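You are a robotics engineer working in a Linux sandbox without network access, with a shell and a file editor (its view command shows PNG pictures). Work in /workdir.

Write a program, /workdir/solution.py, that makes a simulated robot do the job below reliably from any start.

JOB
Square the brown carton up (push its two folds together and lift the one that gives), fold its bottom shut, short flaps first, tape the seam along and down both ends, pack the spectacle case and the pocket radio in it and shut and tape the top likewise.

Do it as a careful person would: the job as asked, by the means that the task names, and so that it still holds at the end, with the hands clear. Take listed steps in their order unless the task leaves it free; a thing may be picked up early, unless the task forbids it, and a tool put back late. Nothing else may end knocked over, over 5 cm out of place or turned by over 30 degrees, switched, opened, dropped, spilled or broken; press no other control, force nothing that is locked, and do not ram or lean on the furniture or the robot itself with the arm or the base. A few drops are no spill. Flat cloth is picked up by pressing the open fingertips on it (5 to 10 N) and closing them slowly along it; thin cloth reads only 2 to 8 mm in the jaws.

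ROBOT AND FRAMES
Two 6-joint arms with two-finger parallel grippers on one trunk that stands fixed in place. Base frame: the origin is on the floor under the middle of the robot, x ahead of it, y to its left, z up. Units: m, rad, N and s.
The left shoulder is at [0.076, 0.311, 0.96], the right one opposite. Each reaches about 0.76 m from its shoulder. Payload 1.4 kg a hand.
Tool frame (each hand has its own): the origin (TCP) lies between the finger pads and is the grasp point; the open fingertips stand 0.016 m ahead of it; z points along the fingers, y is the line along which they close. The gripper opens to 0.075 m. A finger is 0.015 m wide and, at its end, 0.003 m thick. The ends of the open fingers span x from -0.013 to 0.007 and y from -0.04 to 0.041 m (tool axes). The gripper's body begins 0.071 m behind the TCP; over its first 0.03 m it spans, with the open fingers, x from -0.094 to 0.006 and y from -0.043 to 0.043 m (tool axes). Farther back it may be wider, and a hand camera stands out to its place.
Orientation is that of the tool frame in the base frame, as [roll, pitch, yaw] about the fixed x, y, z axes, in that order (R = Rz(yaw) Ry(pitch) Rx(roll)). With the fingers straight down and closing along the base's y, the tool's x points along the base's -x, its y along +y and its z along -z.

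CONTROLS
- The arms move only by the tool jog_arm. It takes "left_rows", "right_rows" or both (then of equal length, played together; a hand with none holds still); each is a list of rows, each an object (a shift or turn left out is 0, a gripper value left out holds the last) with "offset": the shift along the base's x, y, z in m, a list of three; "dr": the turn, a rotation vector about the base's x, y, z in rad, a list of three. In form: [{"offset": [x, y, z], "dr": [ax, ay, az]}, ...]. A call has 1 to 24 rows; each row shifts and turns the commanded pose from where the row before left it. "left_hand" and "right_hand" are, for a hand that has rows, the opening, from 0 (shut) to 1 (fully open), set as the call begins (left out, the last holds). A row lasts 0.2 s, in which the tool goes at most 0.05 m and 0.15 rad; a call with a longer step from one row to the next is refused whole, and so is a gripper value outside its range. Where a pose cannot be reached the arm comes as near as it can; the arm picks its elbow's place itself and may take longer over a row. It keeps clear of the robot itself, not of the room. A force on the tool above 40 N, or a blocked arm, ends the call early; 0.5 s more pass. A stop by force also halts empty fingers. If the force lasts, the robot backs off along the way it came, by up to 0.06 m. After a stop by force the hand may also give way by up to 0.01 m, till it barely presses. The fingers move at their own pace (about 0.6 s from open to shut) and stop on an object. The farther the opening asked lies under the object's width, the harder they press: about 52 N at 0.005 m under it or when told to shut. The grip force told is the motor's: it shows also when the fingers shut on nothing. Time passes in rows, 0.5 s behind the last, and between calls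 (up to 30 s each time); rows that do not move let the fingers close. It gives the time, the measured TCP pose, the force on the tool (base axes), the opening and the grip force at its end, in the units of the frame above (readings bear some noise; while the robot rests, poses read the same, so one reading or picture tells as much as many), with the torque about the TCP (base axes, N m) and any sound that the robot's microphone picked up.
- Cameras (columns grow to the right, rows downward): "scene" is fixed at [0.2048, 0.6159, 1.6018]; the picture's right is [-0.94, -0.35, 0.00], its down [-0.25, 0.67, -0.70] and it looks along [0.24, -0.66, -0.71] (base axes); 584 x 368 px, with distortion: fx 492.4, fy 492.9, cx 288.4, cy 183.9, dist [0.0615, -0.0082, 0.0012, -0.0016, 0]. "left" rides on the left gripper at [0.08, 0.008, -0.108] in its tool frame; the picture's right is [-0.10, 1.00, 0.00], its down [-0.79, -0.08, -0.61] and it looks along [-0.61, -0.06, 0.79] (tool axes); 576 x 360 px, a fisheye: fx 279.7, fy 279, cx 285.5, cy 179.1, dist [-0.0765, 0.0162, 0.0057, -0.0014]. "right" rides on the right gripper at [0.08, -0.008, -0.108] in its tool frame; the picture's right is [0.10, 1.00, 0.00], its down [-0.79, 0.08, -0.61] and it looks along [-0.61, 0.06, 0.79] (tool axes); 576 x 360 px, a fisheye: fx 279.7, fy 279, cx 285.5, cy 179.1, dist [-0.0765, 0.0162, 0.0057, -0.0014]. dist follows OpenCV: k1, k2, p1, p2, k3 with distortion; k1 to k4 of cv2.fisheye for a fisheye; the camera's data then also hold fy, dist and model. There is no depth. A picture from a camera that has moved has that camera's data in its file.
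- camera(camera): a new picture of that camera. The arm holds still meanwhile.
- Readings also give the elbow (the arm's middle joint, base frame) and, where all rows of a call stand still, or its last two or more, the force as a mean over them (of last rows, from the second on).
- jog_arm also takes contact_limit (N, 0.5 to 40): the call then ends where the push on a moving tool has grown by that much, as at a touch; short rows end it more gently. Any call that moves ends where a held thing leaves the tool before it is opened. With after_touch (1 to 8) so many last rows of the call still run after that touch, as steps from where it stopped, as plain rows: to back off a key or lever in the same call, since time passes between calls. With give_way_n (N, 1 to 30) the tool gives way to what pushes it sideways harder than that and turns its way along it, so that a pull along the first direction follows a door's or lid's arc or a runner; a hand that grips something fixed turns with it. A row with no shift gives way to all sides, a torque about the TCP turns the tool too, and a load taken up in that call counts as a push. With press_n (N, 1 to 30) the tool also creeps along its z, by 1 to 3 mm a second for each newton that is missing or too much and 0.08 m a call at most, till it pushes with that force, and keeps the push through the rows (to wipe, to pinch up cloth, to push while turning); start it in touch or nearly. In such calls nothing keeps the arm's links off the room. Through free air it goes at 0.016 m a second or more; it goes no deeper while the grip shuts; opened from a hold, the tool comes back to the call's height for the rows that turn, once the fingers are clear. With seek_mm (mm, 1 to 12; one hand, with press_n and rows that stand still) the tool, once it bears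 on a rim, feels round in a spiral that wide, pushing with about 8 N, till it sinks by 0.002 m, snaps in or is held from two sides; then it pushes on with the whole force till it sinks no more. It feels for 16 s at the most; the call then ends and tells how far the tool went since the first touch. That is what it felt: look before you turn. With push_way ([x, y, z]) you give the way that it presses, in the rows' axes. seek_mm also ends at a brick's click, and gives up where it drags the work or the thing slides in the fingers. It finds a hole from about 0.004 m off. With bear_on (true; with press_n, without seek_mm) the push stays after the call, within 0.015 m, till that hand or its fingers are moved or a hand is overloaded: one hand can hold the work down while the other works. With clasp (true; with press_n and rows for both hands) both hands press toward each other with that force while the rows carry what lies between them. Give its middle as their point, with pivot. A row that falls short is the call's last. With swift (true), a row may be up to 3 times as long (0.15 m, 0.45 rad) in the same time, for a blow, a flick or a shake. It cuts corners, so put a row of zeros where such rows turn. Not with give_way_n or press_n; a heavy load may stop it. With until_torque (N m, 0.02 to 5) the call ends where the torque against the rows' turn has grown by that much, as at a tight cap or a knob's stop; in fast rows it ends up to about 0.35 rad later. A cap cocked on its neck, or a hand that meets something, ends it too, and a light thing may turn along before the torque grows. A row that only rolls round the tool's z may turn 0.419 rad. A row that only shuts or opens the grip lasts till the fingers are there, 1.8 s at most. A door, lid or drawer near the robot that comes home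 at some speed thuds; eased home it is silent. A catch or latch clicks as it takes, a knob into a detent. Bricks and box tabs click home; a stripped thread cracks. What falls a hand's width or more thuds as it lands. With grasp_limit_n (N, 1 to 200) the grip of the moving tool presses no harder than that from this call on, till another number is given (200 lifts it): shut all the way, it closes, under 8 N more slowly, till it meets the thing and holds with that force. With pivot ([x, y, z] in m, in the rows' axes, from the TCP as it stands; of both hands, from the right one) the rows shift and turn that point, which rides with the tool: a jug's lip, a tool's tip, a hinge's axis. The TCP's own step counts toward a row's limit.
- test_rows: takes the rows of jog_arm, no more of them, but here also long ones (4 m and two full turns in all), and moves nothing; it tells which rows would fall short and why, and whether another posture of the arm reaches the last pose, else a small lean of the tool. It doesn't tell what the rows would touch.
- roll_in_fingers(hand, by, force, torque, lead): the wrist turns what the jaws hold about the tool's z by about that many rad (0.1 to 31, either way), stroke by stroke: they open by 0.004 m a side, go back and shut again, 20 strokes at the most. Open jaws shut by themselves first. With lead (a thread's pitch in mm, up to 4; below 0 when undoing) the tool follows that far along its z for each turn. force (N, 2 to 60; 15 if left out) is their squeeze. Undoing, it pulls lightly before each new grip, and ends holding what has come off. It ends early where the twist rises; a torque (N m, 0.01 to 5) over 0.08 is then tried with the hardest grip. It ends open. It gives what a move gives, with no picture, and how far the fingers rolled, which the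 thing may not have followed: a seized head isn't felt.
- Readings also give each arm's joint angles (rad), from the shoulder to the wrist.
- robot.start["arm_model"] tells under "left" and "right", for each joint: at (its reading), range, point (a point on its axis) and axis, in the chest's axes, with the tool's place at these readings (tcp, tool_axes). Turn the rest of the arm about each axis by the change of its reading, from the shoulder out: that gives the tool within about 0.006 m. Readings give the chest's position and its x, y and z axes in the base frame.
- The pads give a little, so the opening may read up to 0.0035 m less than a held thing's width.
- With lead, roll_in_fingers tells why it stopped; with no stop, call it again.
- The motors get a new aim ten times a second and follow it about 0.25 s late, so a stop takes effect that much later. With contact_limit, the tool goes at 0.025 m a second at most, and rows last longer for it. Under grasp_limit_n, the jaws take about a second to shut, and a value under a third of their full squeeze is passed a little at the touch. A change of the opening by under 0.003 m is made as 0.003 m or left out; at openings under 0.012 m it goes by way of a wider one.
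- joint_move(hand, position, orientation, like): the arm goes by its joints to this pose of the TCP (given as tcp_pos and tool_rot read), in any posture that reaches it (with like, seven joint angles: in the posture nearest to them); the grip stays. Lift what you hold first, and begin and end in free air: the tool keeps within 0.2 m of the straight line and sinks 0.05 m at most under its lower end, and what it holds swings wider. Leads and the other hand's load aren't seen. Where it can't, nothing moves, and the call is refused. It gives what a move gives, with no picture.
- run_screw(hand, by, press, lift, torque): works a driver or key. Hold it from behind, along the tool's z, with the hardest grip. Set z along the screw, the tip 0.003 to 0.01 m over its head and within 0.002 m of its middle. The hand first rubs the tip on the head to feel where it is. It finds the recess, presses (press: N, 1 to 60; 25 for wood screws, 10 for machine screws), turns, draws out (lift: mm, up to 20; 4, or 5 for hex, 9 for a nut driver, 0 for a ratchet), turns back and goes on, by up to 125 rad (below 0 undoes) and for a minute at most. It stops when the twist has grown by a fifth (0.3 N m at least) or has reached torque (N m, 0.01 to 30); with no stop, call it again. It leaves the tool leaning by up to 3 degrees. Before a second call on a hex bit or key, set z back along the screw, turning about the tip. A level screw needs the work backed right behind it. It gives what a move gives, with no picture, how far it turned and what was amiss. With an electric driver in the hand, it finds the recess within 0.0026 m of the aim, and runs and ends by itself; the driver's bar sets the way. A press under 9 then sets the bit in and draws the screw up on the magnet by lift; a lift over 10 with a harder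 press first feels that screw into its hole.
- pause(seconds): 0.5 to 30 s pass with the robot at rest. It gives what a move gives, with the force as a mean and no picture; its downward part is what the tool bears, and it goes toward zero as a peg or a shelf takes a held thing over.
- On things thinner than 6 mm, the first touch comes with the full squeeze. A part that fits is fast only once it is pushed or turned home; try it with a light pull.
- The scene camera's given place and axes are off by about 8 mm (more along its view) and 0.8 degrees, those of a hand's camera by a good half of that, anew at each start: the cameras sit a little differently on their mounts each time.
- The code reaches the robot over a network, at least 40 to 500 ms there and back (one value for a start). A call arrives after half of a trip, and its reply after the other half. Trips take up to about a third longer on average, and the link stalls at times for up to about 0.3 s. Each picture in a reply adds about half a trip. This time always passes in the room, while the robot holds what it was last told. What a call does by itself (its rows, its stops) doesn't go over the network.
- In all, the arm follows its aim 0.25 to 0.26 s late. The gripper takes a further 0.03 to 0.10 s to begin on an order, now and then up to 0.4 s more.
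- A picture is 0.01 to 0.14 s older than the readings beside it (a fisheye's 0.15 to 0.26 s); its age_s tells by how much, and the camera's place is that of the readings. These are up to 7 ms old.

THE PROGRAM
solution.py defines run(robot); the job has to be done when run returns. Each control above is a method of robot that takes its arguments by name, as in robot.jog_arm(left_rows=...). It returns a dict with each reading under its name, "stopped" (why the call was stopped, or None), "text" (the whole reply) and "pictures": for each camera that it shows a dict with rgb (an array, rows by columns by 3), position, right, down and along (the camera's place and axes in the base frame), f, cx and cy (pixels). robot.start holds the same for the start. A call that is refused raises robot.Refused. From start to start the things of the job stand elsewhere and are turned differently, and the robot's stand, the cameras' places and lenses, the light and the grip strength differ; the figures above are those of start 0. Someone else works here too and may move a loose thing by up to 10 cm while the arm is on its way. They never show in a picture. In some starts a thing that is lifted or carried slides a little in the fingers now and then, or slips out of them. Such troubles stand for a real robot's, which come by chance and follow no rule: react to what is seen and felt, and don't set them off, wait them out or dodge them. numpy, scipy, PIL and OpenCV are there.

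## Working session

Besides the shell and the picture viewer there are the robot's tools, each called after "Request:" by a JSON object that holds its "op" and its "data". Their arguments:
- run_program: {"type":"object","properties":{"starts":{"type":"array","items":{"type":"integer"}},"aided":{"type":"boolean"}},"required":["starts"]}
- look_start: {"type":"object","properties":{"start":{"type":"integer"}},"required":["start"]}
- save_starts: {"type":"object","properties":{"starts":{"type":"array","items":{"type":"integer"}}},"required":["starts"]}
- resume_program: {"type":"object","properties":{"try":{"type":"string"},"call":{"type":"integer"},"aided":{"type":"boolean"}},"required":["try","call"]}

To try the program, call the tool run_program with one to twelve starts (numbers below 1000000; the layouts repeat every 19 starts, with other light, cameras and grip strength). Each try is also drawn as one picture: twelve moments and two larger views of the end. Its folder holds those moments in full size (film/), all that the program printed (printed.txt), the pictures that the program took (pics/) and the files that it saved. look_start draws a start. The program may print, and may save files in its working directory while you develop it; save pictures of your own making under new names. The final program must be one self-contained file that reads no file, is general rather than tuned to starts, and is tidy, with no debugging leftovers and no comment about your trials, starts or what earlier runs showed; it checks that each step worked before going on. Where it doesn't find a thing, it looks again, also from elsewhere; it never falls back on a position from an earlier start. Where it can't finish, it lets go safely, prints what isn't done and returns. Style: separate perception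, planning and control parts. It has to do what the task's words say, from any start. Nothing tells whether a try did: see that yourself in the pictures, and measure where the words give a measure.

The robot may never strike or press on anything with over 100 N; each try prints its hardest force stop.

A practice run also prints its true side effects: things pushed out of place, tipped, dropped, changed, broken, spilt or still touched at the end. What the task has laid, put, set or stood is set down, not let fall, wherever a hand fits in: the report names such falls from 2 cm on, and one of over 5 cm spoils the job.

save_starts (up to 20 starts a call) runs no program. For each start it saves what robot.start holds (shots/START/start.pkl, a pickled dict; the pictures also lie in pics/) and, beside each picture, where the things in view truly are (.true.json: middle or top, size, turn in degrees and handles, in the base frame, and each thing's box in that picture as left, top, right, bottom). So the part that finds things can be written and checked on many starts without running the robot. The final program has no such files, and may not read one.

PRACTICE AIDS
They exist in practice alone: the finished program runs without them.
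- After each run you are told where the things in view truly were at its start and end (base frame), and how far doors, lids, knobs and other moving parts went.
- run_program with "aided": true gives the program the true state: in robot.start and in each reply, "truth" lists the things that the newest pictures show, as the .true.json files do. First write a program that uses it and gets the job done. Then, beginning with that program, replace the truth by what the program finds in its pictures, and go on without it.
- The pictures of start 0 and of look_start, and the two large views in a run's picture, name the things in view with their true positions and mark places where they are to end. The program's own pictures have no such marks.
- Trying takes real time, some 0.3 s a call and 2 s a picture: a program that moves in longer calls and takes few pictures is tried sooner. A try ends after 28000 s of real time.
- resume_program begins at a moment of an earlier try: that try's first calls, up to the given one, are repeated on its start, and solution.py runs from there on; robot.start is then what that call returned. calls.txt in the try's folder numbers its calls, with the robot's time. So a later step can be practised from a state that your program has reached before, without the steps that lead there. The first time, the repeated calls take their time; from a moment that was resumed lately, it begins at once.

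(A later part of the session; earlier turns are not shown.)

```bash
cd /workdir/dev; cat go.sh build.sh dry.sh note.py hook.py off.py ed.py; cat dry.py; ls
```

```text
#!/bin/bash
# go.sh [-s 'stop step'] [-r runs/NNN_startS/state_C.pkl] [extra hook files]: dev build
cd /workdir; : > /tmp/opt.py
while getopts "s:r:" o; do case $o in
 s) echo "STOP = '$OPTARG'" >> /tmp/opt.py;;
 r) python -c "import base64,zlib;print('RESUME =',repr(base64.b64encode(zlib.compress(open('$OPTARG','rb').read()))))" >> /tmp/opt.py;;
esac; done; shift $((OPTIND-1))
cat dev/src/*.py dev/note.py dev/hook.py /tmp/opt.py "$@" > solution.py; python -m py_compile solution.py
#!/bin/bash
# build.sh [hook files]: dev build with notes; build.sh final: strips them
cd /workdir/dev
if [ "$1" = final ]; then cat src/*.py | grep -v '^ *note(' > ../solution.py; else cat src/*.py note.py "$@" > ../solution.py; fi
#!/bin/bash
cd /workdir/dev; a=(); b=(); i=0; for s in "$@"; do if ((i++%2)); then b+=($s); else a+=($s); fi; done
export OMP_NUM_THREADS=1 OPENBLAS_NUM_THREADS=1
python dry.py ${a[@]} > /tmp/d1.txt 2>&1 & python dry.py ${b[@]} > /tmp/d2.txt 2>&1; wait
cat /tmp/d1.txt /tmp/d2.txt | sed 's/attitude left /L/; s/attitude right /R/; s/ place//; s/^ *//' | grep -v '^[LR]1\.[0-9]*$' | uniq | tr '\n' ';' | sed 's/=====/\n=====/g'; echo


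QUIET = set()
def _fmt(v):
    if isinstance(v, Carton): return 'C(%.3f %.3f %.1f %s c%.1f %s)' % (v.x, v.y, v.yaw, 'ly' if v.lying else 'up', v.corner, np.round(v.flaps).astype(int).tolist())
    if isinstance(v, Thing): return '%s(%.3f %.3f %.1f)' % (v.name[:4], v.x, v.y, v.yaw)
    if isinstance(v, dict): return ' '.join(_fmt(x) for x in v.values())
    if isinstance(v, np.ndarray) and v.shape == (3,) and abs(v).max() < 0.12: return str(np.round(1000 * v).astype(int).tolist()).replace(', ', ' ')
    if isinstance(v, (np.ndarray, list, tuple)): return '(' + ' '.join(_fmt(x) for x in v) + ')'
    if isinstance(v, (float, np.floating)): return '%.3g' % v
    return str(v)
def note(tag, *a):
    if tag not in QUIET: print(tag, *map(_fmt, a), flush=True)


# ---- dev hook: truth log, saved state
import pickle, base64, zlib, traceback, sys, time, dataclasses, os
CALL = [0]; TRUTH = {}; SHOTS = []; LOG = []; STOP = None; RESUME = None; JOB = [None]
def freeze(v):
    if isinstance(v, type): return ('@t', v.__name__)
    if dataclasses.is_dataclass(v): return ('@d', type(v).__name__, {f.name: freeze(getattr(v, f.name)) for f in dataclasses.fields(v)})
    if isinstance(v, (World, Calibration)): return ('@o', type(v).__name__, freeze(vars(v)))
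    if isinstance(v, Stroke): return ('@s', tuple(v))
    if isinstance(v, dict): return {k: freeze(x) for k, x in v.items()}
    if isinstance(v, (list, tuple)): return type(v)(freeze(x) for x in v)
    return v.copy() if isinstance(v, np.ndarray) else v
def thaw(v):
    if isinstance(v, tuple) and v and isinstance(v[0], str):
        if v[0] == '@t': return globals()[v[1]]
        if v[0] == '@s': return Stroke(*v[1])
        if v[0] == '@d':
            K = globals()[v[1]]; return K(**{k: thaw(x) for k, x in v[2].items() if k in {f.name for f in dataclasses.fields(K)}})
        if v[0] == '@o':
            o = globals()[v[1]](); vars(o).update(thaw(v[2])); return o
    if isinstance(v, dict): return {k: thaw(x) for k, x in v.items()}
    if isinstance(v, (list, tuple)): return type(v)(thaw(x) for x in v)
    return v
def true_carton(T):
    W = {n.split()[2]: t for n, t in T.items() if n.endswith('wall')}; C = {k: np.array(t['centre']) for k, t in W.items()}
    f = T.get('brown carton'); o = {}
    if f: C['front'] = np.array(f['centre']); o['yaw'] = f['yaw']; o['tilt'] = f['tilt']
    for k in ('left', 'right', 'back'):
        if k in W: o['corner'] = W[k]['now'] if k != 'back' else 180 - W[k]['now']; break
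    for a, b in (('front', 'back'), ('left', 'right')):
        if a in C and b in C: o['c'] = (C[a] + C[b]) / 2
    if 'c' not in o and f and f['tilt'] < 3 and 'corner' in o: o['c'] = C['front'] + 0.075 * cos(o['corner']) * heading(f['yaw'])
    if 'left' in C and 'right' in C: o['yaw'] = bearing(C['right'] - C['left']); o['roll'] = np.degrees(np.arcsin(unit(C['right'] - C['left'])[2]))
    o['flaps'] = ' '.join(m[0] + ':' + '/'.join('%.0f' % T[n]['now'] if n in T else '-' for n in ('brown carton %s %s flap' % (w, m) for w in ('left', 'right', 'front', 'back'))) for m in ('bottom', 'top'))
    return o
def true_other(T, name):
    n = {'tape gun': 'red tape gun'}.get(name, name)
    if n not in T: return None
    t = T[n]; c = np.array(t['centre'])
    if name == 'tape gun': c = c + yawed(t['yaw']) @ [-0.075, -0.018, 0]
    return dict(c=c, yaw=t['yaw'] + 90 * (name == 'spectacle case'), tilt=t['tilt'])
def versus(thing, T):
    o = true_carton(T) if thing.name == 'carton' else true_other(T, thing.name)
    if not o or not T: return ''
    s = 'ERR'
    if 'c' in o: s += ' %.0f %.0f' % tuple(1000 * (thing.place - o['c'])[:2]) + ' z%.3f' % o['c'][2]
    if 'yaw' in o: s += ' y%.1f' % wrap(thing.yaw - o['yaw'], 180)
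    if 'tilt' in o: s += ' t%d' % o['tilt']
    if 'corner' in o: s += ' c=%.0f' % o['corner']
    return s + ' ' + o.get('flaps', '')
_call, _view, _locate, _shoot, _survey = Arms.call, Eyes.view, Eyes.locate, Eyes.shoot, Eyes.survey
def call_(self, control, **a):
    CALL[0] += 1; r = _call(self, control, **a)
    if control == 'camera': TRUTH.update({t['name']: t for t in r.get('truth', [])})
    if r.get('stopped') or any('out of reach' in k for k in r): both('  #%d STOP' % CALL[0], str(r.get('stopped'))[:150], [k[-110:] for k in r if 'out of reach' in k])
    if r.get('heard') and str(r['heard']).replace('rip', '').replace('snap', '').strip(', '): both('  #%d heard' % CALL[0], str(r['heard'])[:60])
    return r
def view_(self, name, picture, reading):
    v = _view(self, name, picture, reading)
    v.raw = dict(name=name, call=CALL[0] if reading is not self.arms.robot.start else 0, lens={k: x for k, x in picture.items() if k != 'rgb'}, tint=v.tint,
                 reading={k: x for k, x in reading.items() if k not in ('pictures', 'text', 'truth', 'arm_model')}, shapes={h: hand_spheres(reading[h + '_finger_gap']) for h in HANDS})
    return v
def shoot_(self, *a, **k):
    TRUTH.clear(); return _shoot(self, *a, **k)
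def dump():
    pickle.dump(LOG, open('looks.pkl', 'wb'))
def locate_(self, name, views, *a, **k):
    LOG.append(dict(name=name, call=CALL[0], views=[v.raw for v in views], world=freeze(self.world), cal=freeze(self.calibration), truth=dict(TRUTH), args=freeze((a, k)),
                    by=[sys._getframe(i).f_code.co_name for i in (1, 2, 3)])); dump()
    SEEN.clear(); ok = _locate(self, name, views, *a, **k)
    (both if not ok or 'look' not in QUIET else lambda *a: print(*a, file=DETAIL, flush=True))('  #%d look' % CALL[0], 'ok' if ok else 'NO', *SEEN, _fmt(self.world.things[name]), versus(self.world.things[name], TRUTH))
    return ok
_load = Eyes.locate_load
def load_(self, hand, views):
    LOG.append(dict(name='load', call=CALL[0], views=[v.raw for v in views], world=freeze(self.world), cal=freeze(self.calibration), truth=dict(TRUTH), hand=hand, load=freeze(self.arms.load[hand]), by=[sys._getframe(i).f_code.co_name for i in (1, 2, 3)])); dump()
    return _load(self, hand, views)
Eyes.locate_load = load_
def survey_(self, views):
    ok = _survey(self, views); print('  #%d survey' % CALL[0], ok, *[n[:4] + ' ' + versus(t, TRUTH).split(' b:')[0] for n, t in self.world.things.items() if n not in ('tray', 'leaflet')]); return ok
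Arms.call, Eyes.view, Eyes.locate, Eyes.shoot, Eyes.survey = call_, view_, locate_, shoot_, survey_
def both(*a): print(*a); print(*a, file=DETAIL, flush=True)
TROUBLES = []; MOST = 3
SEEN = []; _note = note
def note(tag, *a):
    if tag == 'locate': SEEN.append(','.join('%.2f/%.1f' % (s.agreement, 1000 * s.doubt) for s in a[1]))
    elif tag == 'TROUBLE':
        both('#%d TROUBLE' % CALL[0], [f.name for f in traceback.extract_tb(a[0].__traceback__)[1:] if f.name not in ('<lambda>', 'follow', 'send', 'sweep', 'track')]); TROUBLES.append(1)
        if len(TROUBLES) >= MOST: raise KeyboardInterrupt
    elif tag in QUIET: print(tag, *map(_fmt, a), file=DETAIL, flush=True)
    else: _note(tag, *a)
    if tag == 'STEP':
        j = JOB[0]; print('#%d t=%.0f' % (CALL[0], j.arms.reading['time']), a[0], file=DETAIL)
        pickle.dump(dict(call=CALL[0], step=a[0], job=freeze({k: v for k, v in vars(j).items() if k not in ('arms', 'eyes')}), tints=j.eyes.tints,
                         arms=freeze({k: v for k, v in vars(j.arms).items() if k not in ('robot', 'reading')})), open('state_%d.pkl' % CALL[0], 'wb'))
        print('#%d %s' % (CALL[0], a[0][:12]), end=' ')
        if STOP and a[0].startswith(STOP): raise KeyboardInterrupt
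QUIET |= {'upend', 'clasp', 'crease', 'fold', 'roll', 'attitude', 'survey', 'STEP', 'steadying', 'packing for', 'look', 'gap', 'pressing', 'strokes', 'upending', 'creasing', 'peek', 'squaring place', 'folding place', 'taping place', 'tipping place', 'parking place', 'packing place'}
DETAIL = open('detail.txt', 'w') if 'OFFLINE' not in globals() else open(os.devnull, 'w')
_init, _steps, _run = Job.__init__, Job.steps, run
def init_(self, robot):
    _init(self, robot); JOB[0] = self
    if RESUME:
        S = pickle.loads(zlib.decompress(base64.b64decode(RESUME))); CALL[0] = S['call']
        vars(self).update(thaw(S['job'])); vars(self.arms).update(thaw(S['arms'])); self.eyes = Eyes(self.arms, self.world); self.eyes.tints = S['tints']; self.first = S['step']
        for n in self.world.things: self.world.otherwise.setdefault(n, ())
def steps_(self):
    L = _steps(self); first = vars(self).pop('first', None)
    return L[[s[0] for s in L].index(first):] if first else L
Job.__init__, Job.steps = init_, steps_
def run(robot):
    t = time.process_time()
    try: _run(robot)
    except KeyboardInterrupt: pass
    except Exception as e: print('#%d FAIL' % CALL[0], repr(e), [f.name + ':%d' % f.lineno for f in traceback.extract_tb(e.__traceback__)[2:]])
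    print('end #%d t=%.0f cpu=%.0f' % (CALL[0], JOB[0].arms.reading['time'], time.process_time() - t))
# offline: all src + hook helpers
import sys,glob,pickle,json,time
OFFLINE=1
for f in sorted(glob.glob('/workdir/dev/src/*.py'))+['/workdir/dev/note.py','/workdir/dev/hook.py']: exec(compile(open(f).read(),f,'exec'))
def looks(r): return pickle.load(open(glob.glob(f'/workdir/runs/{r}*/looks.pkl')[0],'rb'))
def state(r,c): return thaw(pickle.load(open(glob.glob(f'/workdir/runs/{r}*/state_{c}.pkl')[0],'rb')))
from PIL import Image
def views_of(r, look):
    """rebuild the View objects of a logged look"""
    d = glob.glob(f'/workdir/runs/{r}*/')[0]; files = sorted(glob.glob(d + 'pics/*.png'), key=lambda f: int(os.path.basename(f).split('_')[0]))
    calls = [l.split() for l in open(d + 'calls.txt') if l.strip().endswith('camera')]; calls = [int(c[0]) for c in calls]
    files = [f for f in files if int(os.path.basename(f).split('_')[0]) > 0]
    of = dict(zip(calls[::-1], files[::-1])); cal = thaw(look['cal']); out = []
    for raw in look['views']:
        f = of[raw['call']] if raw['call'] else d + 'pics/000_%s.png' % raw['name']
        assert raw['name'] in f, (f, raw['name'], raw['call'])
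        pic = dict(raw['lens'], rgb=np.array(Image.open(f).convert('RGB'))); J = {h: read_joints(raw['reading'], h) for h in HANDS}
        v = View(raw['name'], pic, J.get(raw['name']), np.vstack([ARMS[h].spheres(J[h], raw['shapes'][h]) for h in HANDS]), raw['tint']); v.raw = raw; v.file = f
        out.append(cal.correct(v))
    return out, cal
def cal_pose(cal, reading, hand):
    o, s = cal.offsets(hand); t, a = ARMS[hand].pose(read_joints(reading, hand) + o); return t + s, a
def draw(view, things, scale=2, screens=(), reach=4):
    I = cv2.resize(view.lens['rgb'][..., ::-1], None, fx=scale, fy=scale, interpolation=cv2.INTER_CUBIC)
    for th, col in zip(things, ((255, 255, 0), (255, 0, 255), (0, 255, 255))):
        B = th.parts(); m = edge_marks(B)
        for p in view.project(mark_points(B, *m[:2])):
            if abs(p).max() < 2000: cv2.circle(I, tuple(np.round(scale * (p + .5) - .5).astype(int)), 0, col)
    if things and reach:
        for p in match_outline(view, things[0], edge_marks(core_of(things[0])), list(screens), reach).pixels: cv2.circle(I, tuple(np.round(scale * (p + .5) - .5).astype(int)), 1, (0, 255, 0))
    return I
import re,glob
def F(k): return glob.glob('/workdir/dev/src/%d_*.py'%k)[0]
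def sub(k,a,b,n=1):
    f=F(k); s=open(f).read(); assert a in s,(f,a); open(f,'w').write(s.replace(a,b,n))
def put(k,head,text):
    """replace the def/class starting with head (incl. indentation) by text"""
    f=F(k); L=open(f).read().split('\n'); i=[n for n,l in enumerate(L) if l.startswith(head)]; assert len(i)==1,(head,i); i=i[0]
    ind=len(head)-len(head.lstrip()); j=i+1
    while j<len(L) and (not L[j].strip() or len(L[j])-len(L[j].lstrip())>ind): j+=1
    while not L[j-1].strip(): j-=1
    new=text.strip('\n').split('\n') if text.strip() else []
    if not new:
        while j<len(L) and not L[j].strip(): j+=1
    open(f,'w').write('\n'.join(L[:i]+new+L[j:]))
def before(k,head,text):
    f=F(k); s=open(f).read(); assert s.count('\n'+head)==1,(head,s.count('\n'+head))
    open(f,'w').write(s.replace('\n'+head,'\n'+text.strip('\n')+('\n\n' if head.startswith(' ') else '\n\n\n')+head))
# dry run with stub eyes: python dry.py starts...
import os,sys,glob,json,pickle,time,traceback
for f in sorted(glob.glob('/workdir/dev/src/*.py'))+['/workdir/dev/note.py']: exec(compile(open(f).read(),f,'exec'))
_rj=read_joints; exec(open('/workdir/dev/tru.py').read()); read_joints=_rj
QUIET|={'clasp','fold','roll','gap','pressing','STEP','upend','crease','peek'}
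_n=note; STEP=['']
def note(tag,*a):
    if tag=='STEP': STEP[0]=a[0]
    if tag=='TROUBLE': print('TROUBLE',STEP[0][:14],[f.name for f in traceback.extract_tb(a[0].__traceback__)[2:]]); raise SystemError(str(a[0]))
    v=a[1] if tag=='attitude' else min(a[1]) if tag=='strokes' else max(a[0]) if tag=='packing for' else a[0] if a else 9
    if tag not in QUIET and isinstance(v,float) and v<float(os.environ.get('LOW',0.5)): print('['+STEP[0][:12]+']',tag,*(map(_fmt,a[:2]) if tag!='strokes' else [_fmt(v)]))
class Fake:
    Refused=KeyError
    def __init__(s,n):
        s.start=pickle.load(open(f'/workdir/shots/{n}/start.pkl','rb')); s.now=dict(s.start); s.width=0.003; s.calls=0; s.rows=0; s.pics=0
    def jog_arm(s,**kw):
        s.now=dict(s.now); s.calls+=1
        for h in ('left','right'):
            p=np.array(s.now[h+'_tcp_pos']); R=Rotation.from_euler('xyz',s.now[h+'_tool_rot'])
            for r in kw.get(h+'_rows',[]):
                assert norm(np.array(r['offset']))<=0.05 and norm(np.array(r['dr']))<=0.15
                p=p+r['offset']; R=Rotation.from_rotvec(r['dr'])*R; s.rows+=1
            s.now[h+'_tcp_pos']=p; s.now[h+'_tool_rot']=R.as_euler('xyz')
            if h+'_hand' in kw: s.now[h+'_finger_gap']=kw[h+'_hand']*0.075 if 'grasp_limit_n' not in kw else s.width
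        return s.now
    def __getattr__(s,k): return lambda **kw: s.now
LAY=pickle.load(open('/workdir/dev/layouts.pkl','rb'))
def survey_(s,views):
    for k,v in LAY[N].items():
        if k=='front': s.world.front=v
        else: s.world.put({'carton':lambda *a:Carton(*a,corner=2.0),'tape gun':Gun,'spectacle case':Case,'pocket radio':Radio,'tray':Tray,'leaflet':Leaflet}[k](*v))
    return True
def shoot_(s,names=(1,2,3)): s.arms.robot.pics+=len(names); return []
Eyes.survey=survey_; Eyes.shoot=shoot_; Eyes.first_views=shoot_; Eyes.locate_load=lambda *a: True; Worker.check_tape=lambda s: s.go({h:s.lookout(h,s.world.carton,(-.17,.2,.24)) for h in HANDS}); Worker.feel_card=lambda *a: None
def loc_(s,n,v):
    t=s.world.things[n]
    if n=='carton' and t.lying and t.corner>86: t=replace(t,corner=90)
    s.world.put(t); return True
Eyes.locate=loc_
_roll=Roller.roll
def roll_(s,*st,**k): _roll(s,*st,**k); return 'snap' if st[0][2]==58 else 'rip'
Roller.roll=roll_
_send=Arms.send; _take=Worker.take
def send_(s,aims,step=0.02,**o):
    for h,P in aims.items():
        cmd=[s.lead(h,a) for a in P]; off=max(norm(c[0]-a.pose()[0]) for c,a in zip(cmd,P))
        m=ARMS[h].solve(*poses_of(P))[1].min(); mc=ARMS[h].solve(*map(np.array,zip(*cmd)))[1].min()
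        if m<0.08 or mc<0.02 or (off>0.078 and sys._getframe(2).f_code.co_name!='prise'): print('   !!',h,'margin %.2f cmd %.2f offset %.3f'%(m,mc,off),sys._getframe(1).f_code.co_name,sys._getframe(2).f_code.co_name,sys._getframe(3).f_code.co_name)
    _send(s,aims,step,**o); s.robot.now=s.reading=dict(s.reading); keep=s.robot.now
    for h,P in aims.items():
        p,R=P[-1].pose(); keep[h+'_tcp_pos']=p; keep[h+'_tool_rot']=Rotation.from_matrix(R).as_euler('xyz')
    a,b=(s.spheres(h) for h in HANDS); d=(sphere_distance(a[:,:3],b)-a[:,3]).min()
    if d<0.025: print('   !! hands %.3f'%d,sys._getframe(2).f_code.co_name,sys._getframe(3).f_code.co_name)
    return {h:ZERO for h in aims}
def jog_(s,**kw):
    s.calls+=1; s.now=dict(s.now)
    for h in HANDS:
        s.rows+=len(kw.get(h+'_rows',[]))
        if h+'_hand' in kw: s.now[h+'_finger_gap']=kw[h+'_hand']*0.075 if 'grasp_limit_n' not in kw else s.width
    return s.now
def take_(s,hand,grasp,*a):
    s.arms.robot.width=grasp.kind.width; r=_take(s,hand,grasp,*a); s.arms.robot.width=0.003; return r
Arms.send=send_; Worker.take=take_; Fake.jog_arm=jog_
for N in map(int,sys.argv[1:]):
    print('=====',N); F=Fake(N); t=time.time()
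    try: run(F)
    except Exception as e: print('FAIL',repr(e),[f.name+':%d'%f.lineno for f in traceback.extract_tb(e.__traceback__)[2:]])
    print(F.calls,'calls',F.rows,'rows',F.pics,'pictures','%.0f s'%(time.time()-t))
build.sh
c1.py
c2.py
c3.py
c4.py
c5.py
c6.py
dry.py
dry.sh
e1.py
e10.py
e11.py
e12.py
e13.py
e14.py
e15.py
e16.py
e17.py
e18.py
e19.py
e2.py
e20.py
e21.py
e22.py
e23.py
e24.py
e25.py
e26.py
e27.py
e3.py
e4.py
e5.py
e6.py
e7.py
e8.py
e9.py
ed.py
fake.py
go.sh
h_trace.py
h_x1.py
hook.py
lay.py
lay2.py
layouts.pkl
lib0.py
lib1.py
lib2.py
lib3.py
lib4.py
lib5.py
lib6.py
mk.sh
mklay.py
mont.py
note.py
off.py
plan.py
q1.py
q2.py
q3.py
q4.py
q5.py
q6.py
q7.py
s1.py
s2.py
s3.py
s4.py
sim.py
simr.py
src
survey.py
t0.py
t1.py
t2.py
tru.py
```

```bash
cd /workdir/runs; ls 070_start15 070_start17; cat 070_start15/printed.txt; echo ------; cat 070_start17/printed.txt; echo -----; cut -c1-260 070_start17/detail.txt | head -80
```

```text
070_start15:
calls.txt
detail.txt
film
film.png
looks.pkl
pics
printed.txt
solution.py
state_0.pkl
state_6.pkl

070_start17:
calls.txt
detail.txt
film
film.png
looks.pkl
pics
printed.txt
solution.py
state_0.pkl
state_170.pkl
state_204.pkl
state_6.pkl
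#0 finding the    #6 survey True cart ERR 2 -11 z0.742 y-0.9 t0 c=2 tape ERR -0 -14 z0.764 y0.3 t0  pock ERR 9 -9 z0.770 y-1.1 t0  spec ERR 7 -7 z0.757 y0.0 t0 
#6 squaring the   #16 STOP stopped in row 3 (left hand): the arm was blocked (hand on something outside); the commanded pose is now the measured one []
#16 TROUBLE ['square_up', 'open_up', 'drag']
Trouble: stopped in row 3 (left hand): the arm was blocked (hand on something outside); the commanded pose is now the measured one.
  #34 STOP stopped in row 3 (left hand): the arm was blocked (hand on something outside); the commanded pose is now the measured one []
#34 TROUBLE ['square_up', 'open_up', 'drag']
Trouble: stopped in row 3 (left hand): the arm was blocked (hand on something outside); the commanded pose is now the measured one.
  #52 STOP stopped in row 3 (left hand): the arm was blocked (hand on something outside); the commanded pose is now the measured one []
#52 TROUBLE ['square_up', 'open_up', 'drag']
end #52 t=67 cpu=8
------
#0 finding the    #6 survey True cart ERR 2 -5 z0.742 y-0.2 t0 c=2 tape ERR 2 -6 z0.764 y-0.5 t0  pock ERR 5 -1 z0.770 y-0.5 t0  spec ERR 3 -4 z0.757 y0.4 t0 
#6 squaring the #170 standing it    #176 look NO 0.25/4.7 0.23/5.0 C(0.393 -0.075 -89.8 ly c88.2 [-1, 2, 0, 0]) ERR 18 -7 z0.827 y2.3 t12 c=96 b:0/-0/4/3 t:1/-0/0/0
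#204 folding the  end #204 t=266 cpu=22
-----
STEP finding the things
#0 t=0 finding the things
survey (0.992 0.851 0.915 0.867) C(0.502 -0.169 -69.2 ly c1.7 [0, 0, 2, 0]) tape(0.440 -0.580 5.5) pock(0.545 0.192 10.5) spec(0.561 0.109 14.4) tray(0.552 0.149 9.2) leaf(0.798 -0.192 -72.1) 0.3
STEP squaring the carton up
#6 t=6 squaring the carton up
squaring place 0.866 (0.417 -0.165 -82.8) -1.31 10 20
attitude left 1.32 [0 0 0]
attitude right 1.32 [0 0 0]
  #12 look ok 0.96/5.2 C(0.500 -0.166 -69.2 ly c2.4 [0, 0, 3, 0]) ERR -0 -2 z0.742 y-0.2 t0 c=2 b:0/-/0/0 t:0/-/0/0
  #23 look ok 0.94/5.1 C(0.425 -0.176 -81.5 ly c2.4 [0, 0, 2, 0]) ERR -1 -2 z0.742 y-0.5 t0 c=2 b:0/-/0/0 t:0/-/0/0
squaring place 0.949 (0.412 -0.168 -83.9) 0.933 10 20
  #29 look ok 0.94/4.9 C(0.426 -0.176 -81.5 ly c2.2 [0, 1, 3, 0]) ERR -1 -2 z0.741 y-0.3 t0 c=2 b:0/-0/0/0 t:0/-0/0/0
  #42 look ok 0.93/4.8,0.91/4.8,0.92/4.8 C(0.426 -0.176 -81.3 ly c11.6 [0, 1, 3, 0]) ERR -1 -3 z0.754 y-0.4 t0 c=11 b:0/-0/-0/0 t:0/-0/0/0
  #48 look ok 0.85/5.0 C(0.425 -0.176 -81.2 ly c11.5 [0, 0, 3, -1]) ERR -2 -2 z0.754 y-0.3 t0 c=11 b:0/-0/-0/0 t:0/-0/0/0
  #63 look ok 0.37/5.2,0.21/8.2,0.39/50.1,0.88/4.8 C(0.402 -0.062 -82.8 ly c3.6 [0, 1, 2, -1]) ERR -3 -2 z0.743 y-0.4 t0 c=3 b:0/0/0/0 t:0/-0/-0/0
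squaring place 0.723 (0.375 -0.133 -70.6) -3.2 10 30
attitude left 1.32 [0 0 0]
attitude right 1.32 [0 0 0]
  #69 look ok 0.88/4.7 C(0.402 -0.062 -82.8 ly c3.6 [-1, 1, 2, 0]) ERR -4 -2 z0.743 y-0.4 t0 c=3 b:0/0/0/0 t:0/-0/-0/0
  #80 look ok 0.82/4.7 C(0.383 -0.136 -70.2 ly c2.1 [-1, 1, 2, 0]) ERR -3 -4 z0.742 y-0.2 t0 c=2 b:0/0/0/0 t:0/-/0/0
squaring place 0.911 (0.389 -0.161 -84.8) 0.577 10 20
attitude left 1.32 [0 0 0]
attitude right 1.32 [0 0 0]
  #86 look ok 0.80/4.7 C(0.383 -0.135 -70.1 ly c2.1 [-1, 1, 2, 0]) ERR -3 -3 z0.742 y-0.1 t0 c=2 b:0/-/0/0 t:0/-/0/0
  #96 look ok 0.86/4.7 C(0.393 -0.166 -85.6 ly c2.1 [-1, 0, 1, 0]) ERR -4 -4 z0.742 y-0.6 t0 c=2 b:0/-/0/0 t:0/-/0/0
squaring place 0.966 (0.393 -0.166 -85.6) 0.967 10 20
  #102 look ok 0.91/4.5 C(0.394 -0.164 -85.8 ly c2.5 [-1, 0, 1, 0]) ERR -3 -3 z0.741 y-0.2 t0 c=2 b:0/0/0/0 t:0/-0/0/0
  #115 look ok 0.85/4.5,0.85/4.5,0.75/4.6 C(0.385 -0.103 -87.1 ly c2.3 [-2, 1, 1, 1]) ERR -3 -1 z0.741 y-0.3 t0 c=2 b:0/0/0/0 t:0/-0/0/0
squaring place 0.923 (0.381 -0.158 -87) -2.02 10 20
attitude left 1.32 [0 0 0]
attitude right 1.32 [0 0 0]
  #121 look ok 0.83/4.5 C(0.385 -0.103 -87.2 ly c2.2 [-1, 0, 1, 0]) ERR -3 -1 z0.741 y-0.3 t0 c=2 b:0/0/0/0 t:0/-0/0/0
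  #131 look ok 0.90/4.5 C(0.389 -0.160 -90.0 ly c2.1 [-1, 0, 1, 0]) ERR -4 -3 z0.741 y-0.3 t0 c=2 b:0/0/0/0 t:0/-0/0/0
squaring place 0.963 (0.386 -0.159 -89.4) 0.785 10 20
  #137 look ok 0.93/4.4 C(0.389 -0.159 -90.0 ly c2.3 [-1, 1, 1, 0]) ERR -3 -2 z0.741 y-0.3 t0 c=2 b:0/0/0/0 t:0/-0/0/0
  #149 look ok 0.92/4.3,0.91/4.3,0.50/4.7 C(0.390 -0.160 -89.7 ly c11.1 [-1, 2, 1, 0]) ERR -2 -1 z0.753 y0.0 t0 c=11 b:0/-0/0/0 t:0/-0/-0/0
  #155 look ok 0.87/4.4 C(0.389 -0.160 -89.7 ly c10.8 [-1, 1, 1, -1]) ERR -3 -1 z0.753 y0.0 t0 c=11 b:0/-0/0/0 t:0/-0/-0/0
  #170 look ok 0.89/4.3,0.89/4.3,0.35/4.9,0.32/5.8 C(0.393 -0.075 -89.8 ly c88.2 [-1, 2, 0, 0]) ERR -3 -1 z0.814 y-0.0 t0 c=89 b:0/-0/0/0 t:1/-0/0/0
STEP standing it bottom up
#170 t=217 standing it bottom up
folding place 0.997 (0.42 -0.131 -80)
upending 0.437 (58.3 -0.633 18)
  #176 look NO 0.25/4.7 0.23/5.0 C(0.393 -0.075 -89.8 ly c88.2 [-1, 2, 0, 0]) ERR 18 -7 z0.827 y2.3 t12 c=96 b:0/-0/4/3 t:1/-0/0/0
  #182 look ok 0.76/4.5 0.76/4.5 C(0.379 -0.078 -93.0 ly c88.6 [-1, 2, -1, 0]) ERR -17 -2 z0.814 y-0.7 t0 c=89 b:0/-0/1/2 t:1/-0/1/0
upending 0.256 (51.9 -0.0467 18.2)
  #187 look ok 0.91/4.5 C(0.394 -0.079 -91.8 ly c89.2 [-1, 3, -1, 0]) ERR -2 -3 z0.814 y0.5 t0 c=89 b:0/-0/1/2 t:1/-0/1/0
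upend 0 0.003
upend 0.16 0.003 [0 1 -1]
upend 0.28 0.003 [-2 0 -5]
upend 0.4 0.003 [-2 2 4]
upend 0.52 0.003 [-6 2 -1]
upend 0.64 0.003 [-34 -2 -9]
upend 0.76 0.003 [21 1 4]
upend 0.88 0.003 [-8 -7 5]
upend 1 0.003 [18 7 6]
  #204 look ok 0.90/4.5,0.15/5.1,0.34/4.7 C(0.446 -0.126 -76.7 up c84.0 [-1, 2, 0, 3]) ERR 2 -3 z0.856 y-0.1 t90 c=85 b:0/-0/0/2 t:1/-0/1/0
STEP folding the bottom shut
#204 t=266 folding the bottom shut
```

View /workdir/runs/070_start17/film.png

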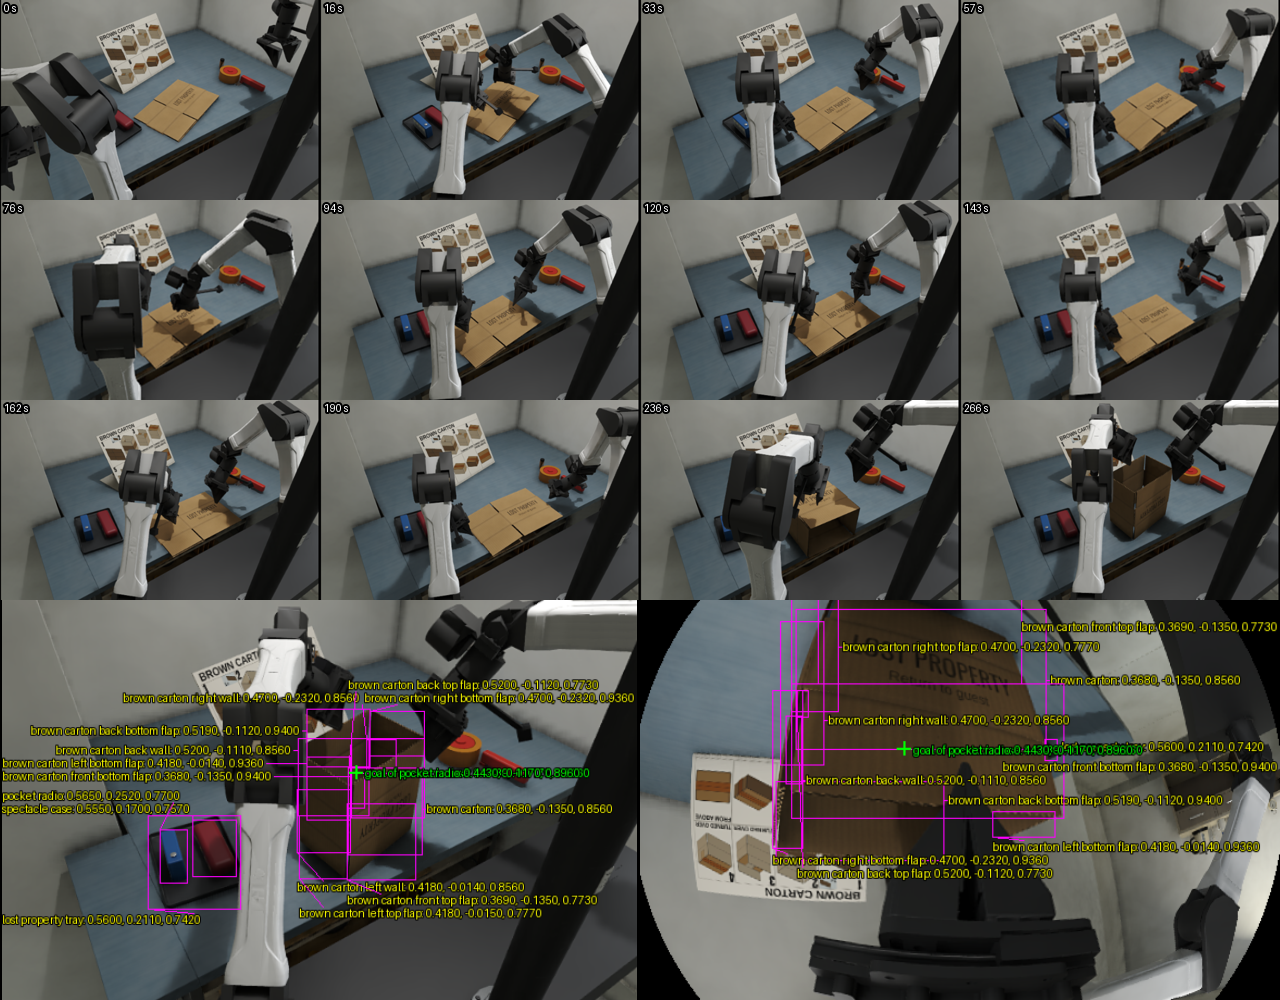

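```bash
cd /workdir/runs; cut -c1-200 070_start15/detail.txt | head -30; sed -n 10,20p 070_start15/calls.txt; for s in 10 11 12 13 14 16 18; do echo == $s; grep -E 'look|squaring place|upend' 070_start$s/detail.txt | cut -c1-150 | sed 's/ b:.*//' | grep -v '^upend [01]'; done
```

```text
STEP finding the things
#0 t=0 finding the things
survey (0.971 0.764 0.926 0.8) C(0.536 -0.339 -84.9 ly c1.9 [0, 0, 2, 1]) tape(0.467 -0.704 9.3) pock(0.593 0.012 39.9) spec(0.535 0.073 45.0) tray(0.564 0.049 43.1) leaf(0.764 -0.262 -98.4) 0.348
STEP squaring the carton up
#6 t=6 squaring the carton up
squaring place 0.752 (0.451 -0.326 -93.1) -2.28 -18 30
attitude left 0.486 (4.04 5.25 -4.54)
attitude right 1.32 [0 0 0]
  #12 look ok 0.96/5.5 C(0.533 -0.336 -85.0 ly c2.3 [0, 0, 2, 1]) ERR -1 -8 z0.742 y-1.0 t0 c=2 b:0/-/0/0 t:0/-/0/0
  #16 STOP stopped in row 3 (left hand): the arm was blocked (hand on something outside); the commanded pose is now the measured one []
#16 TROUBLE ['square_up', 'open_up', 'drag']
  #24 look ok 0.96/5.5 C(0.529 -0.335 -86.1 ly c2.3 [0, 0, 3, 1]) ERR -1 -8 z0.742 y-1.1 t0 c=2 b:0/-/0/0 t:0/-/0/0
squaring place 0.757 (0.451 -0.338 -94.8) -1.78 -18 30
attitude left 0.585 (3.59 3.62 -2.69)
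attitude right 1.32 [0 0 0]
  #30 look ok 0.96/5.4 C(0.529 -0.334 -85.9 ly c2.0 [0, 0, 3, 1]) ERR -1 -7 z0.742 y-0.9 t0 c=2 b:0/-/0/0 t:0/-/0/0
  #34 STOP stopped in row 3 (left hand): the arm was blocked (hand on something outside); the commanded pose is now the measured one []
#34 TROUBLE ['square_up', 'open_up', 'drag']
  #42 look ok 0.97/5.4 C(0.526 -0.335 -86.5 ly c2.0 [0, 0, 3, 1]) ERR -1 -7 z0.742 y-0.5 t0 c=2 b:0/-/0/0 t:0/-/0/0
squaring place 0.76 (0.451 -0.338 -94.7) -1.62 -18 30
attitude left 0.603 (-0.111 8.6 -4.51)
attitude right 1.32 [0 0 0]
  #48 look ok 0.97/5.4 C(0.526 -0.333 -86.4 ly c2.0 [0, 0, 3, 1]) ERR -1 -6 z0.742 y-0.4 t0 c=2 b:0/-/0/0 t:0/-/0/0
  #52 STOP stopped in row 3 (left hand): the arm was blocked (hand on something outside); the commanded pose is now the measured one []
#52 TROUBLE ['square_up', 'open_up', 'drag']
10 19.0 s camera
11 19.2 s camera
12 19.5 s camera
13 21.1 s jog_arm
14 22.2 s jog_arm
15 24.6 s jog_arm
16 26.4 s jog_arm
17 28.0 s pause
18 28.9 s jog_arm
19 31.0 s jog_arm
20 32.7 s jog_arm
== 10
squaring place 0.936 (0.371 -0.215 -106) 0.94 10 20
  #12 look ok 0.83/4.9 C(0.400 -0.197 -107.4 ly c2.5 [0, 0, 0, 0]) ERR 9 2 z0.741 y0.3 t0 c=2
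  #26 look ok 0.77/4.9,0.78/4.9,0.77/4.9 0.77/4.9,0.78/4.9,0.77/4.9 C(0.400 -0.197 -107.7 ly c12.4 [0, 1, 0, 0]) ERR 10 2 z0.755 y0.1 t0 c=12
  #32 look ok 0.71/5.0 0.71/5.0 C(0.400 -0.196 -107.5 ly c12.4 [0, 1, 0, 0]) ERR 10 3 z0.755 y0.3 t0 c=12
  #47 look ok 0.92/4.8,0.92/4.8,0.40/5.7,0.34/5.7 C(0.431 -0.118 -108.2 ly c90.2 [0, 1, 0, 0]) ERR 8 3 z0.814 y0.3 t0 c=90
upending 0.675 (54.9 -5.58 18.1)
  #53 look ok 0.95/4.8 C(0.431 -0.116 -108.2 ly c89.7 [0, 1, 0, 0]) ERR 9 5 z0.814 y0.3 t0 c=90
  #70 look ok 0.94/4.9,0.34/5.2,0.23/6.3 C(0.417 -0.134 -80.0 up c88.6 [0, 0, 0, 0]) ERR 9 4 z0.856 y0.5 t90 c=88
== 11
squaring place 1 (0.506 -0.13 -87.4) 1 10 10
  #12 look ok 0.92/5.0 C(0.505 -0.127 -87.6 ly c2.7 [0, 0, 2, 0]) ERR 7 -1 z0.741 y-0.4 t0 c=2
  #25 look ok 0.86/5.0,0.88/5.0,0.85/5.0 C(0.503 -0.124 -87.6 ly c13.6 [0, 0, 3, 0]) ERR 6 0 z0.756 y-0.5 t0 c=14
  #31 look ok 0.78/5.2 0.78/5.2 C(0.503 -0.123 -87.5 ly c14.1 [0, 0, 3, 0]) ERR 6 1 z0.756 y-0.4 t0 c=14
  #45 look ok 0.92/5.0,0.92/5.0,0.79/5.3,0.74/5.5 C(0.505 -0.039 -87.9 ly c88.3 [0, 0, 3, 0]) ERR 7 -2 z0.814 y-0.2 t0 c=90
upending 0.408 (61.9 -9.69 17.9)
  #52 look ok 0.96/5.0 C(0.506 -0.038 -87.8 ly c88.2 [0, 0, 2, 0]) ERR 7 -1 z0.814 y-0.1 t0 c=90
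  #69 look ok 0.94/5.1,0.28/6.0,0.43/5.6 C(0.467 -0.143 -79.6 up c86.6 [-5, 0, 0, 0]) ERR 9 -4 z0.856 y0.1 t90 c=87
== 12
squaring place 0.817 (0.478 -0.288 -97.7) 0.35 -18 20
  #12 look ok 0.96/5.4 C(0.531 -0.281 -92.3 ly c2.3 [0, 0, 3, 1]) ERR 2 -4 z0.742 y-0.3 t0 c=2
  #23 look ok 0.96/5.3 C(0.484 -0.287 -98.5 ly c2.1 [0, 0, 3, 1]) ERR 2 -4 z0.742 y-0.5 t0 c=2
squaring place 0.86 (0.469 -0.293 -99) 0.621 -18 20
  #29 look ok 0.93/5.2 C(0.485 -0.282 -98.7 ly c2.9 [0, 0, 3, 1]) ERR 3 1 z0.741 y-0.3 t0 c=2
  #42 look ok 0.89/5.2,0.89/5.2,0.89/5.2 C(0.485 -0.280 -98.6 ly c12.4 [0, 1, 4, 0]) ERR 3 0 z0.755 y-0.5 t0 c=12
  #48 look ok 0.75/5.5 0.75/5.5 C(0.486 -0.279 -98.2 ly c12.7 [0, 1, 4, 1]) ERR 4 1 z0.755 y-0.2 t0 c=12
  #63 look ok 0.89/5.1,0.89/5.1,0.88/5.1,0.88/5.1 C(0.505 -0.200 -98.8 ly c89.6 [0, 1, 4, 0]) ERR 4 -1 z0.814 y0.2 t0 c=90
upending 0.877 (59.6 -17.8 14.9)
  #69 look ok 0.94/5.0 C(0.504 -0.197 -98.8 ly c89.9 [0, 1, 3, 0]) ERR 4 1 z0.814 y0.2 t0 c=90
  #86 look ok 0.89/5.0,0.16/6.1,0.22/5.7 C(0.420 -0.163 -79.8 up c89.8 [-6, 0, 5, 1]) ERR 3 1 z0.856 y1.0 t90 c=89
== 13
squaring place 0.869 (0.411 -0.289 -95.8) -0.656 10 30
  #12 look ok 0.91/5.0 C(0.452 -0.307 -107.0 ly c3.4 [0, 0, 2, 1]) ERR 1 -8 z0.741 y-0.9 t0 c=2
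  #23 look ok 0.95/4.9 C(0.419 -0.292 -95.1 ly c3.3 [0, 0, 2, 0]) ERR 1 -7 z0.742 y-1.1 t0 c=2
squaring place 0.923 (0.416 -0.28 -95) 0.873 10 30
  #29 look ok 0.94/4.9 C(0.420 -0.290 -95.2 ly c2.7 [0, 0, 1, 0]) ERR 1 -5 z0.741 y-0.8 t0 c=2
  #42 look ok 0.88/4.9,0.88/4.9,0.88/4.9 C(0.420 -0.289 -95.5 ly c11.9 [0, 1, 2, 0]) ERR 1 -5 z0.754 y-0.8 t0 c=11
  #48 look ok 0.80/5.0 C(0.419 -0.290 -95.6 ly c11.8 [0, 0, 2, -1]) ERR -0 -6 z0.754 y-1.0 t0 c=11
  #63 look ok 0.89/4.7,0.89/4.7,0.49/5.3,0.50/4.8 C(0.435 -0.206 -96.3 ly c89.5 [0, 0, 1, -1]) ERR 2 -3 z0.814 y-0.6 t0 c=89
upending 0.886 (54.9 -12.8 16.2)
  #69 look ok 0.96/4.7 C(0.434 -0.206 -96.4 ly c89.7 [0, 0, 1, -1]) ERR 1 -3 z0.814 y-0.7 t0 c=89
  #86 look ok 0.95/4.8,0.36/5.5,0.36/5.3 C(0.421 -0.137 -80.1 up c89.1 [1, -1, -1, 0]) ERR 3 -3 z0.856 y-1.4 t90 c=88
== 14
squaring place 0.904 (0.491 -0.218 -85.2) -1.21 10 20
  #12 look ok 0.98/5.5 C(0.497 -0.163 -77.3 ly c2.3 [0, 0, 2, 0]) ERR 8 -4 z0.742 y-0.3 t0 c=2
  #22 look ok 0.98/5.5 C(0.498 -0.222 -89.9 ly c2.4 [0, 0, 2, 0]) ERR 5 -5 z0.742 y0.1 t0 c=2
squaring place 0.959 (0.497 -0.222 -87.1) 0.795 10 20
  #28 look ok 0.93/5.3 C(0.498 -0.217 -89.9 ly c2.5 [0, 0, 2, 0]) ERR 6 -1 z0.741 y-0.2 t0 c=2
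  #41 look ok 0.94/5.2,0.94/5.2,0.94/5.2 C(0.497 -0.215 -90.0 ly c11.3 [0, 1, 2, 0]) ERR 5 -0 z0.754 y-0.0 t0 c=11
  #47 look ok 0.88/5.6 C(0.497 -0.215 -89.7 ly c11.1 [0, 1, 2, 0]) ERR 5 -0 z0.754 y0.3 t0 c=11
  #62 look ok 0.91/5.1,0.91/5.1,0.88/5.1,0.37/6.2 C(0.507 -0.131 -90.5 ly c88.7 [0, 1, 2, 0]) ERR 8 -3 z0.814 y0.0 t0 c=90
upending 0.889 (55.3 -10.8 16.3)
  #69 look ok 0.96/5.2 C(0.505 -0.129 -90.1 ly c88.3 [0, 1, 2, -1]) ERR 6 -1 z0.814 y0.4 t0 c=90
  #86 look ok 0.91/5.3,0.22/5.8,0.21/6.1 C(0.415 -0.131 -79.1 up c86.6 [0, -2, 1, 0]) ERR 4 3 z0.856 y0.9 t90 c=88
== 16
squaring place 0.97 (0.458 -0.184 -95.7) 0.127 10 10
  #12 look ok 0.93/5.3 C(0.484 -0.175 -99.0 ly c2.9 [0, 0, 2, 0]) ERR 16 -5 z0.742 y0.0 t0 c=2
  #21 look ok 0.95/5.2 C(0.467 -0.186 -96.8 ly c2.5 [-1, 0, 2, 0]) ERR 17 -5 z0.742 y0.2 t0 c=2
squaring place 0.989 (0.456 -0.187 -96) 0.502 10 10
  #27 look ok 0.95/5.3 C(0.468 -0.184 -96.8 ly c2.5 [-1, 0, 2, 0]) ERR 17 -4 z0.742 y0.2 t0 c=2
  #36 look ok 0.94/5.2 C(0.467 -0.186 -97.5 ly c2.6 [-1, 0, 2, 0]) ERR 17 -5 z0.742 y-0.5 t0 c=2
squaring place 0.992 (0.465 -0.187 -95) 0.533 10 10
  #42 look ok 0.88/5.1 C(0.468 -0.182 -97.4 ly c2.1 [-1, 0, 2, 0]) ERR 18 -1 z0.741 y-0.3 t0 c=2
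  #55 look ok 0.83/5.1,0.83/5.1,0.81/5.1 C(0.466 -0.183 -97.5 ly c12.5 [-1, 0, 3, 0]) ERR 18 -2 z0.755 y-0.5 t0 c=12
  #61 look ok 0.72/5.3 0.72/5.3 C(0.466 -0.183 -97.2 ly c12.3 [-1, 0, 3, 0]) ERR 17 -2 z0.755 y-0.2 t0 c=12
  #76 look ok 0.91/4.9,0.91/4.9,0.91/4.9,0.58/5.2 C(0.485 -0.102 -97.6 ly c88.2 [-1, 1, 3, -1]) ERR 18 -3 z0.814 y-0.1 t0 c=90
upending 0.744 (55.8 -9.34 18.5)
  #82 look ok 0.96/4.9 C(0.485 -0.101 -97.4 ly c88.6 [-1, 1, 1, 0]) ERR 18 -2 z0.814 y0.1 t0 c=90
  #99 look ok 0.83/5.0,0.24/5.8,0.34/5.3 C(0.428 -0.138 -79.6 up c86.6 [-1, -1, -1, 0]) ERR 16 -1 z0.856 y0.1 t90 c=87
== 18
squaring place 0.937 (0.475 -0.238 -90) 0.483 10 20
  #12 look ok 0.98/5.0 C(0.473 -0.237 -77.9 ly c2.7 [0, 0, 3, 1]) ERR -5 -7 z0.742 y-0.9 t0 c=2
  #21 look ok 0.98/5.0 C(0.483 -0.244 -95.6 ly c2.8 [0, 0, 3, 1]) ERR -6 -7 z0.741 y-0.4 t0 c=2
squaring place 0.94 (0.465 -0.233 -91.5) 0.873 10 20
  #27 look ok 0.96/5.0 C(0.483 -0.242 -95.8 ly c2.6 [0, 0, 3, 0]) ERR -6 -5 z0.741 y-0.6 t0 c=2
  #40 look ok 0.87/5.0,0.87/5.0,0.87/5.0 C(0.484 -0.243 -96.1 ly c12.2 [0, 1, 3, 0]) ERR -6 -4 z0.755 y-0.9 t0 c=12
  #46 look ok 0.75/5.1 0.75/5.1 C(0.483 -0.241 -95.6 ly c12.4 [0, 0, 3, 0]) ERR -7 -2 z0.755 y-0.4 t0 c=12
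  #61 look ok 0.81/4.9,0.81/4.9,0.56/5.0,0.39/5.2 C(0.498 -0.160 -98.7 ly c89.8 [0, 1, 2, 0]) ERR -6 -4 z0.814 y-0.4 t0 c=90
upending 0.886 (55.3 -12.8 16.3)
  #67 look ok 0.94/4.8 C(0.498 -0.159 -98.3 ly c90.0 [0, 0, 2, 0]) ERR -6 -3 z0.814 y-0.1 t0 c=90
  #84 look ok 0.94/4.7,0.36/5.6,0.40/5.3 C(0.418 -0.135 -79.4 up c89.0 [-1, 1, -2, 1]) ERR -5 -2 z0.856 y-0.5 t90 c=89
```

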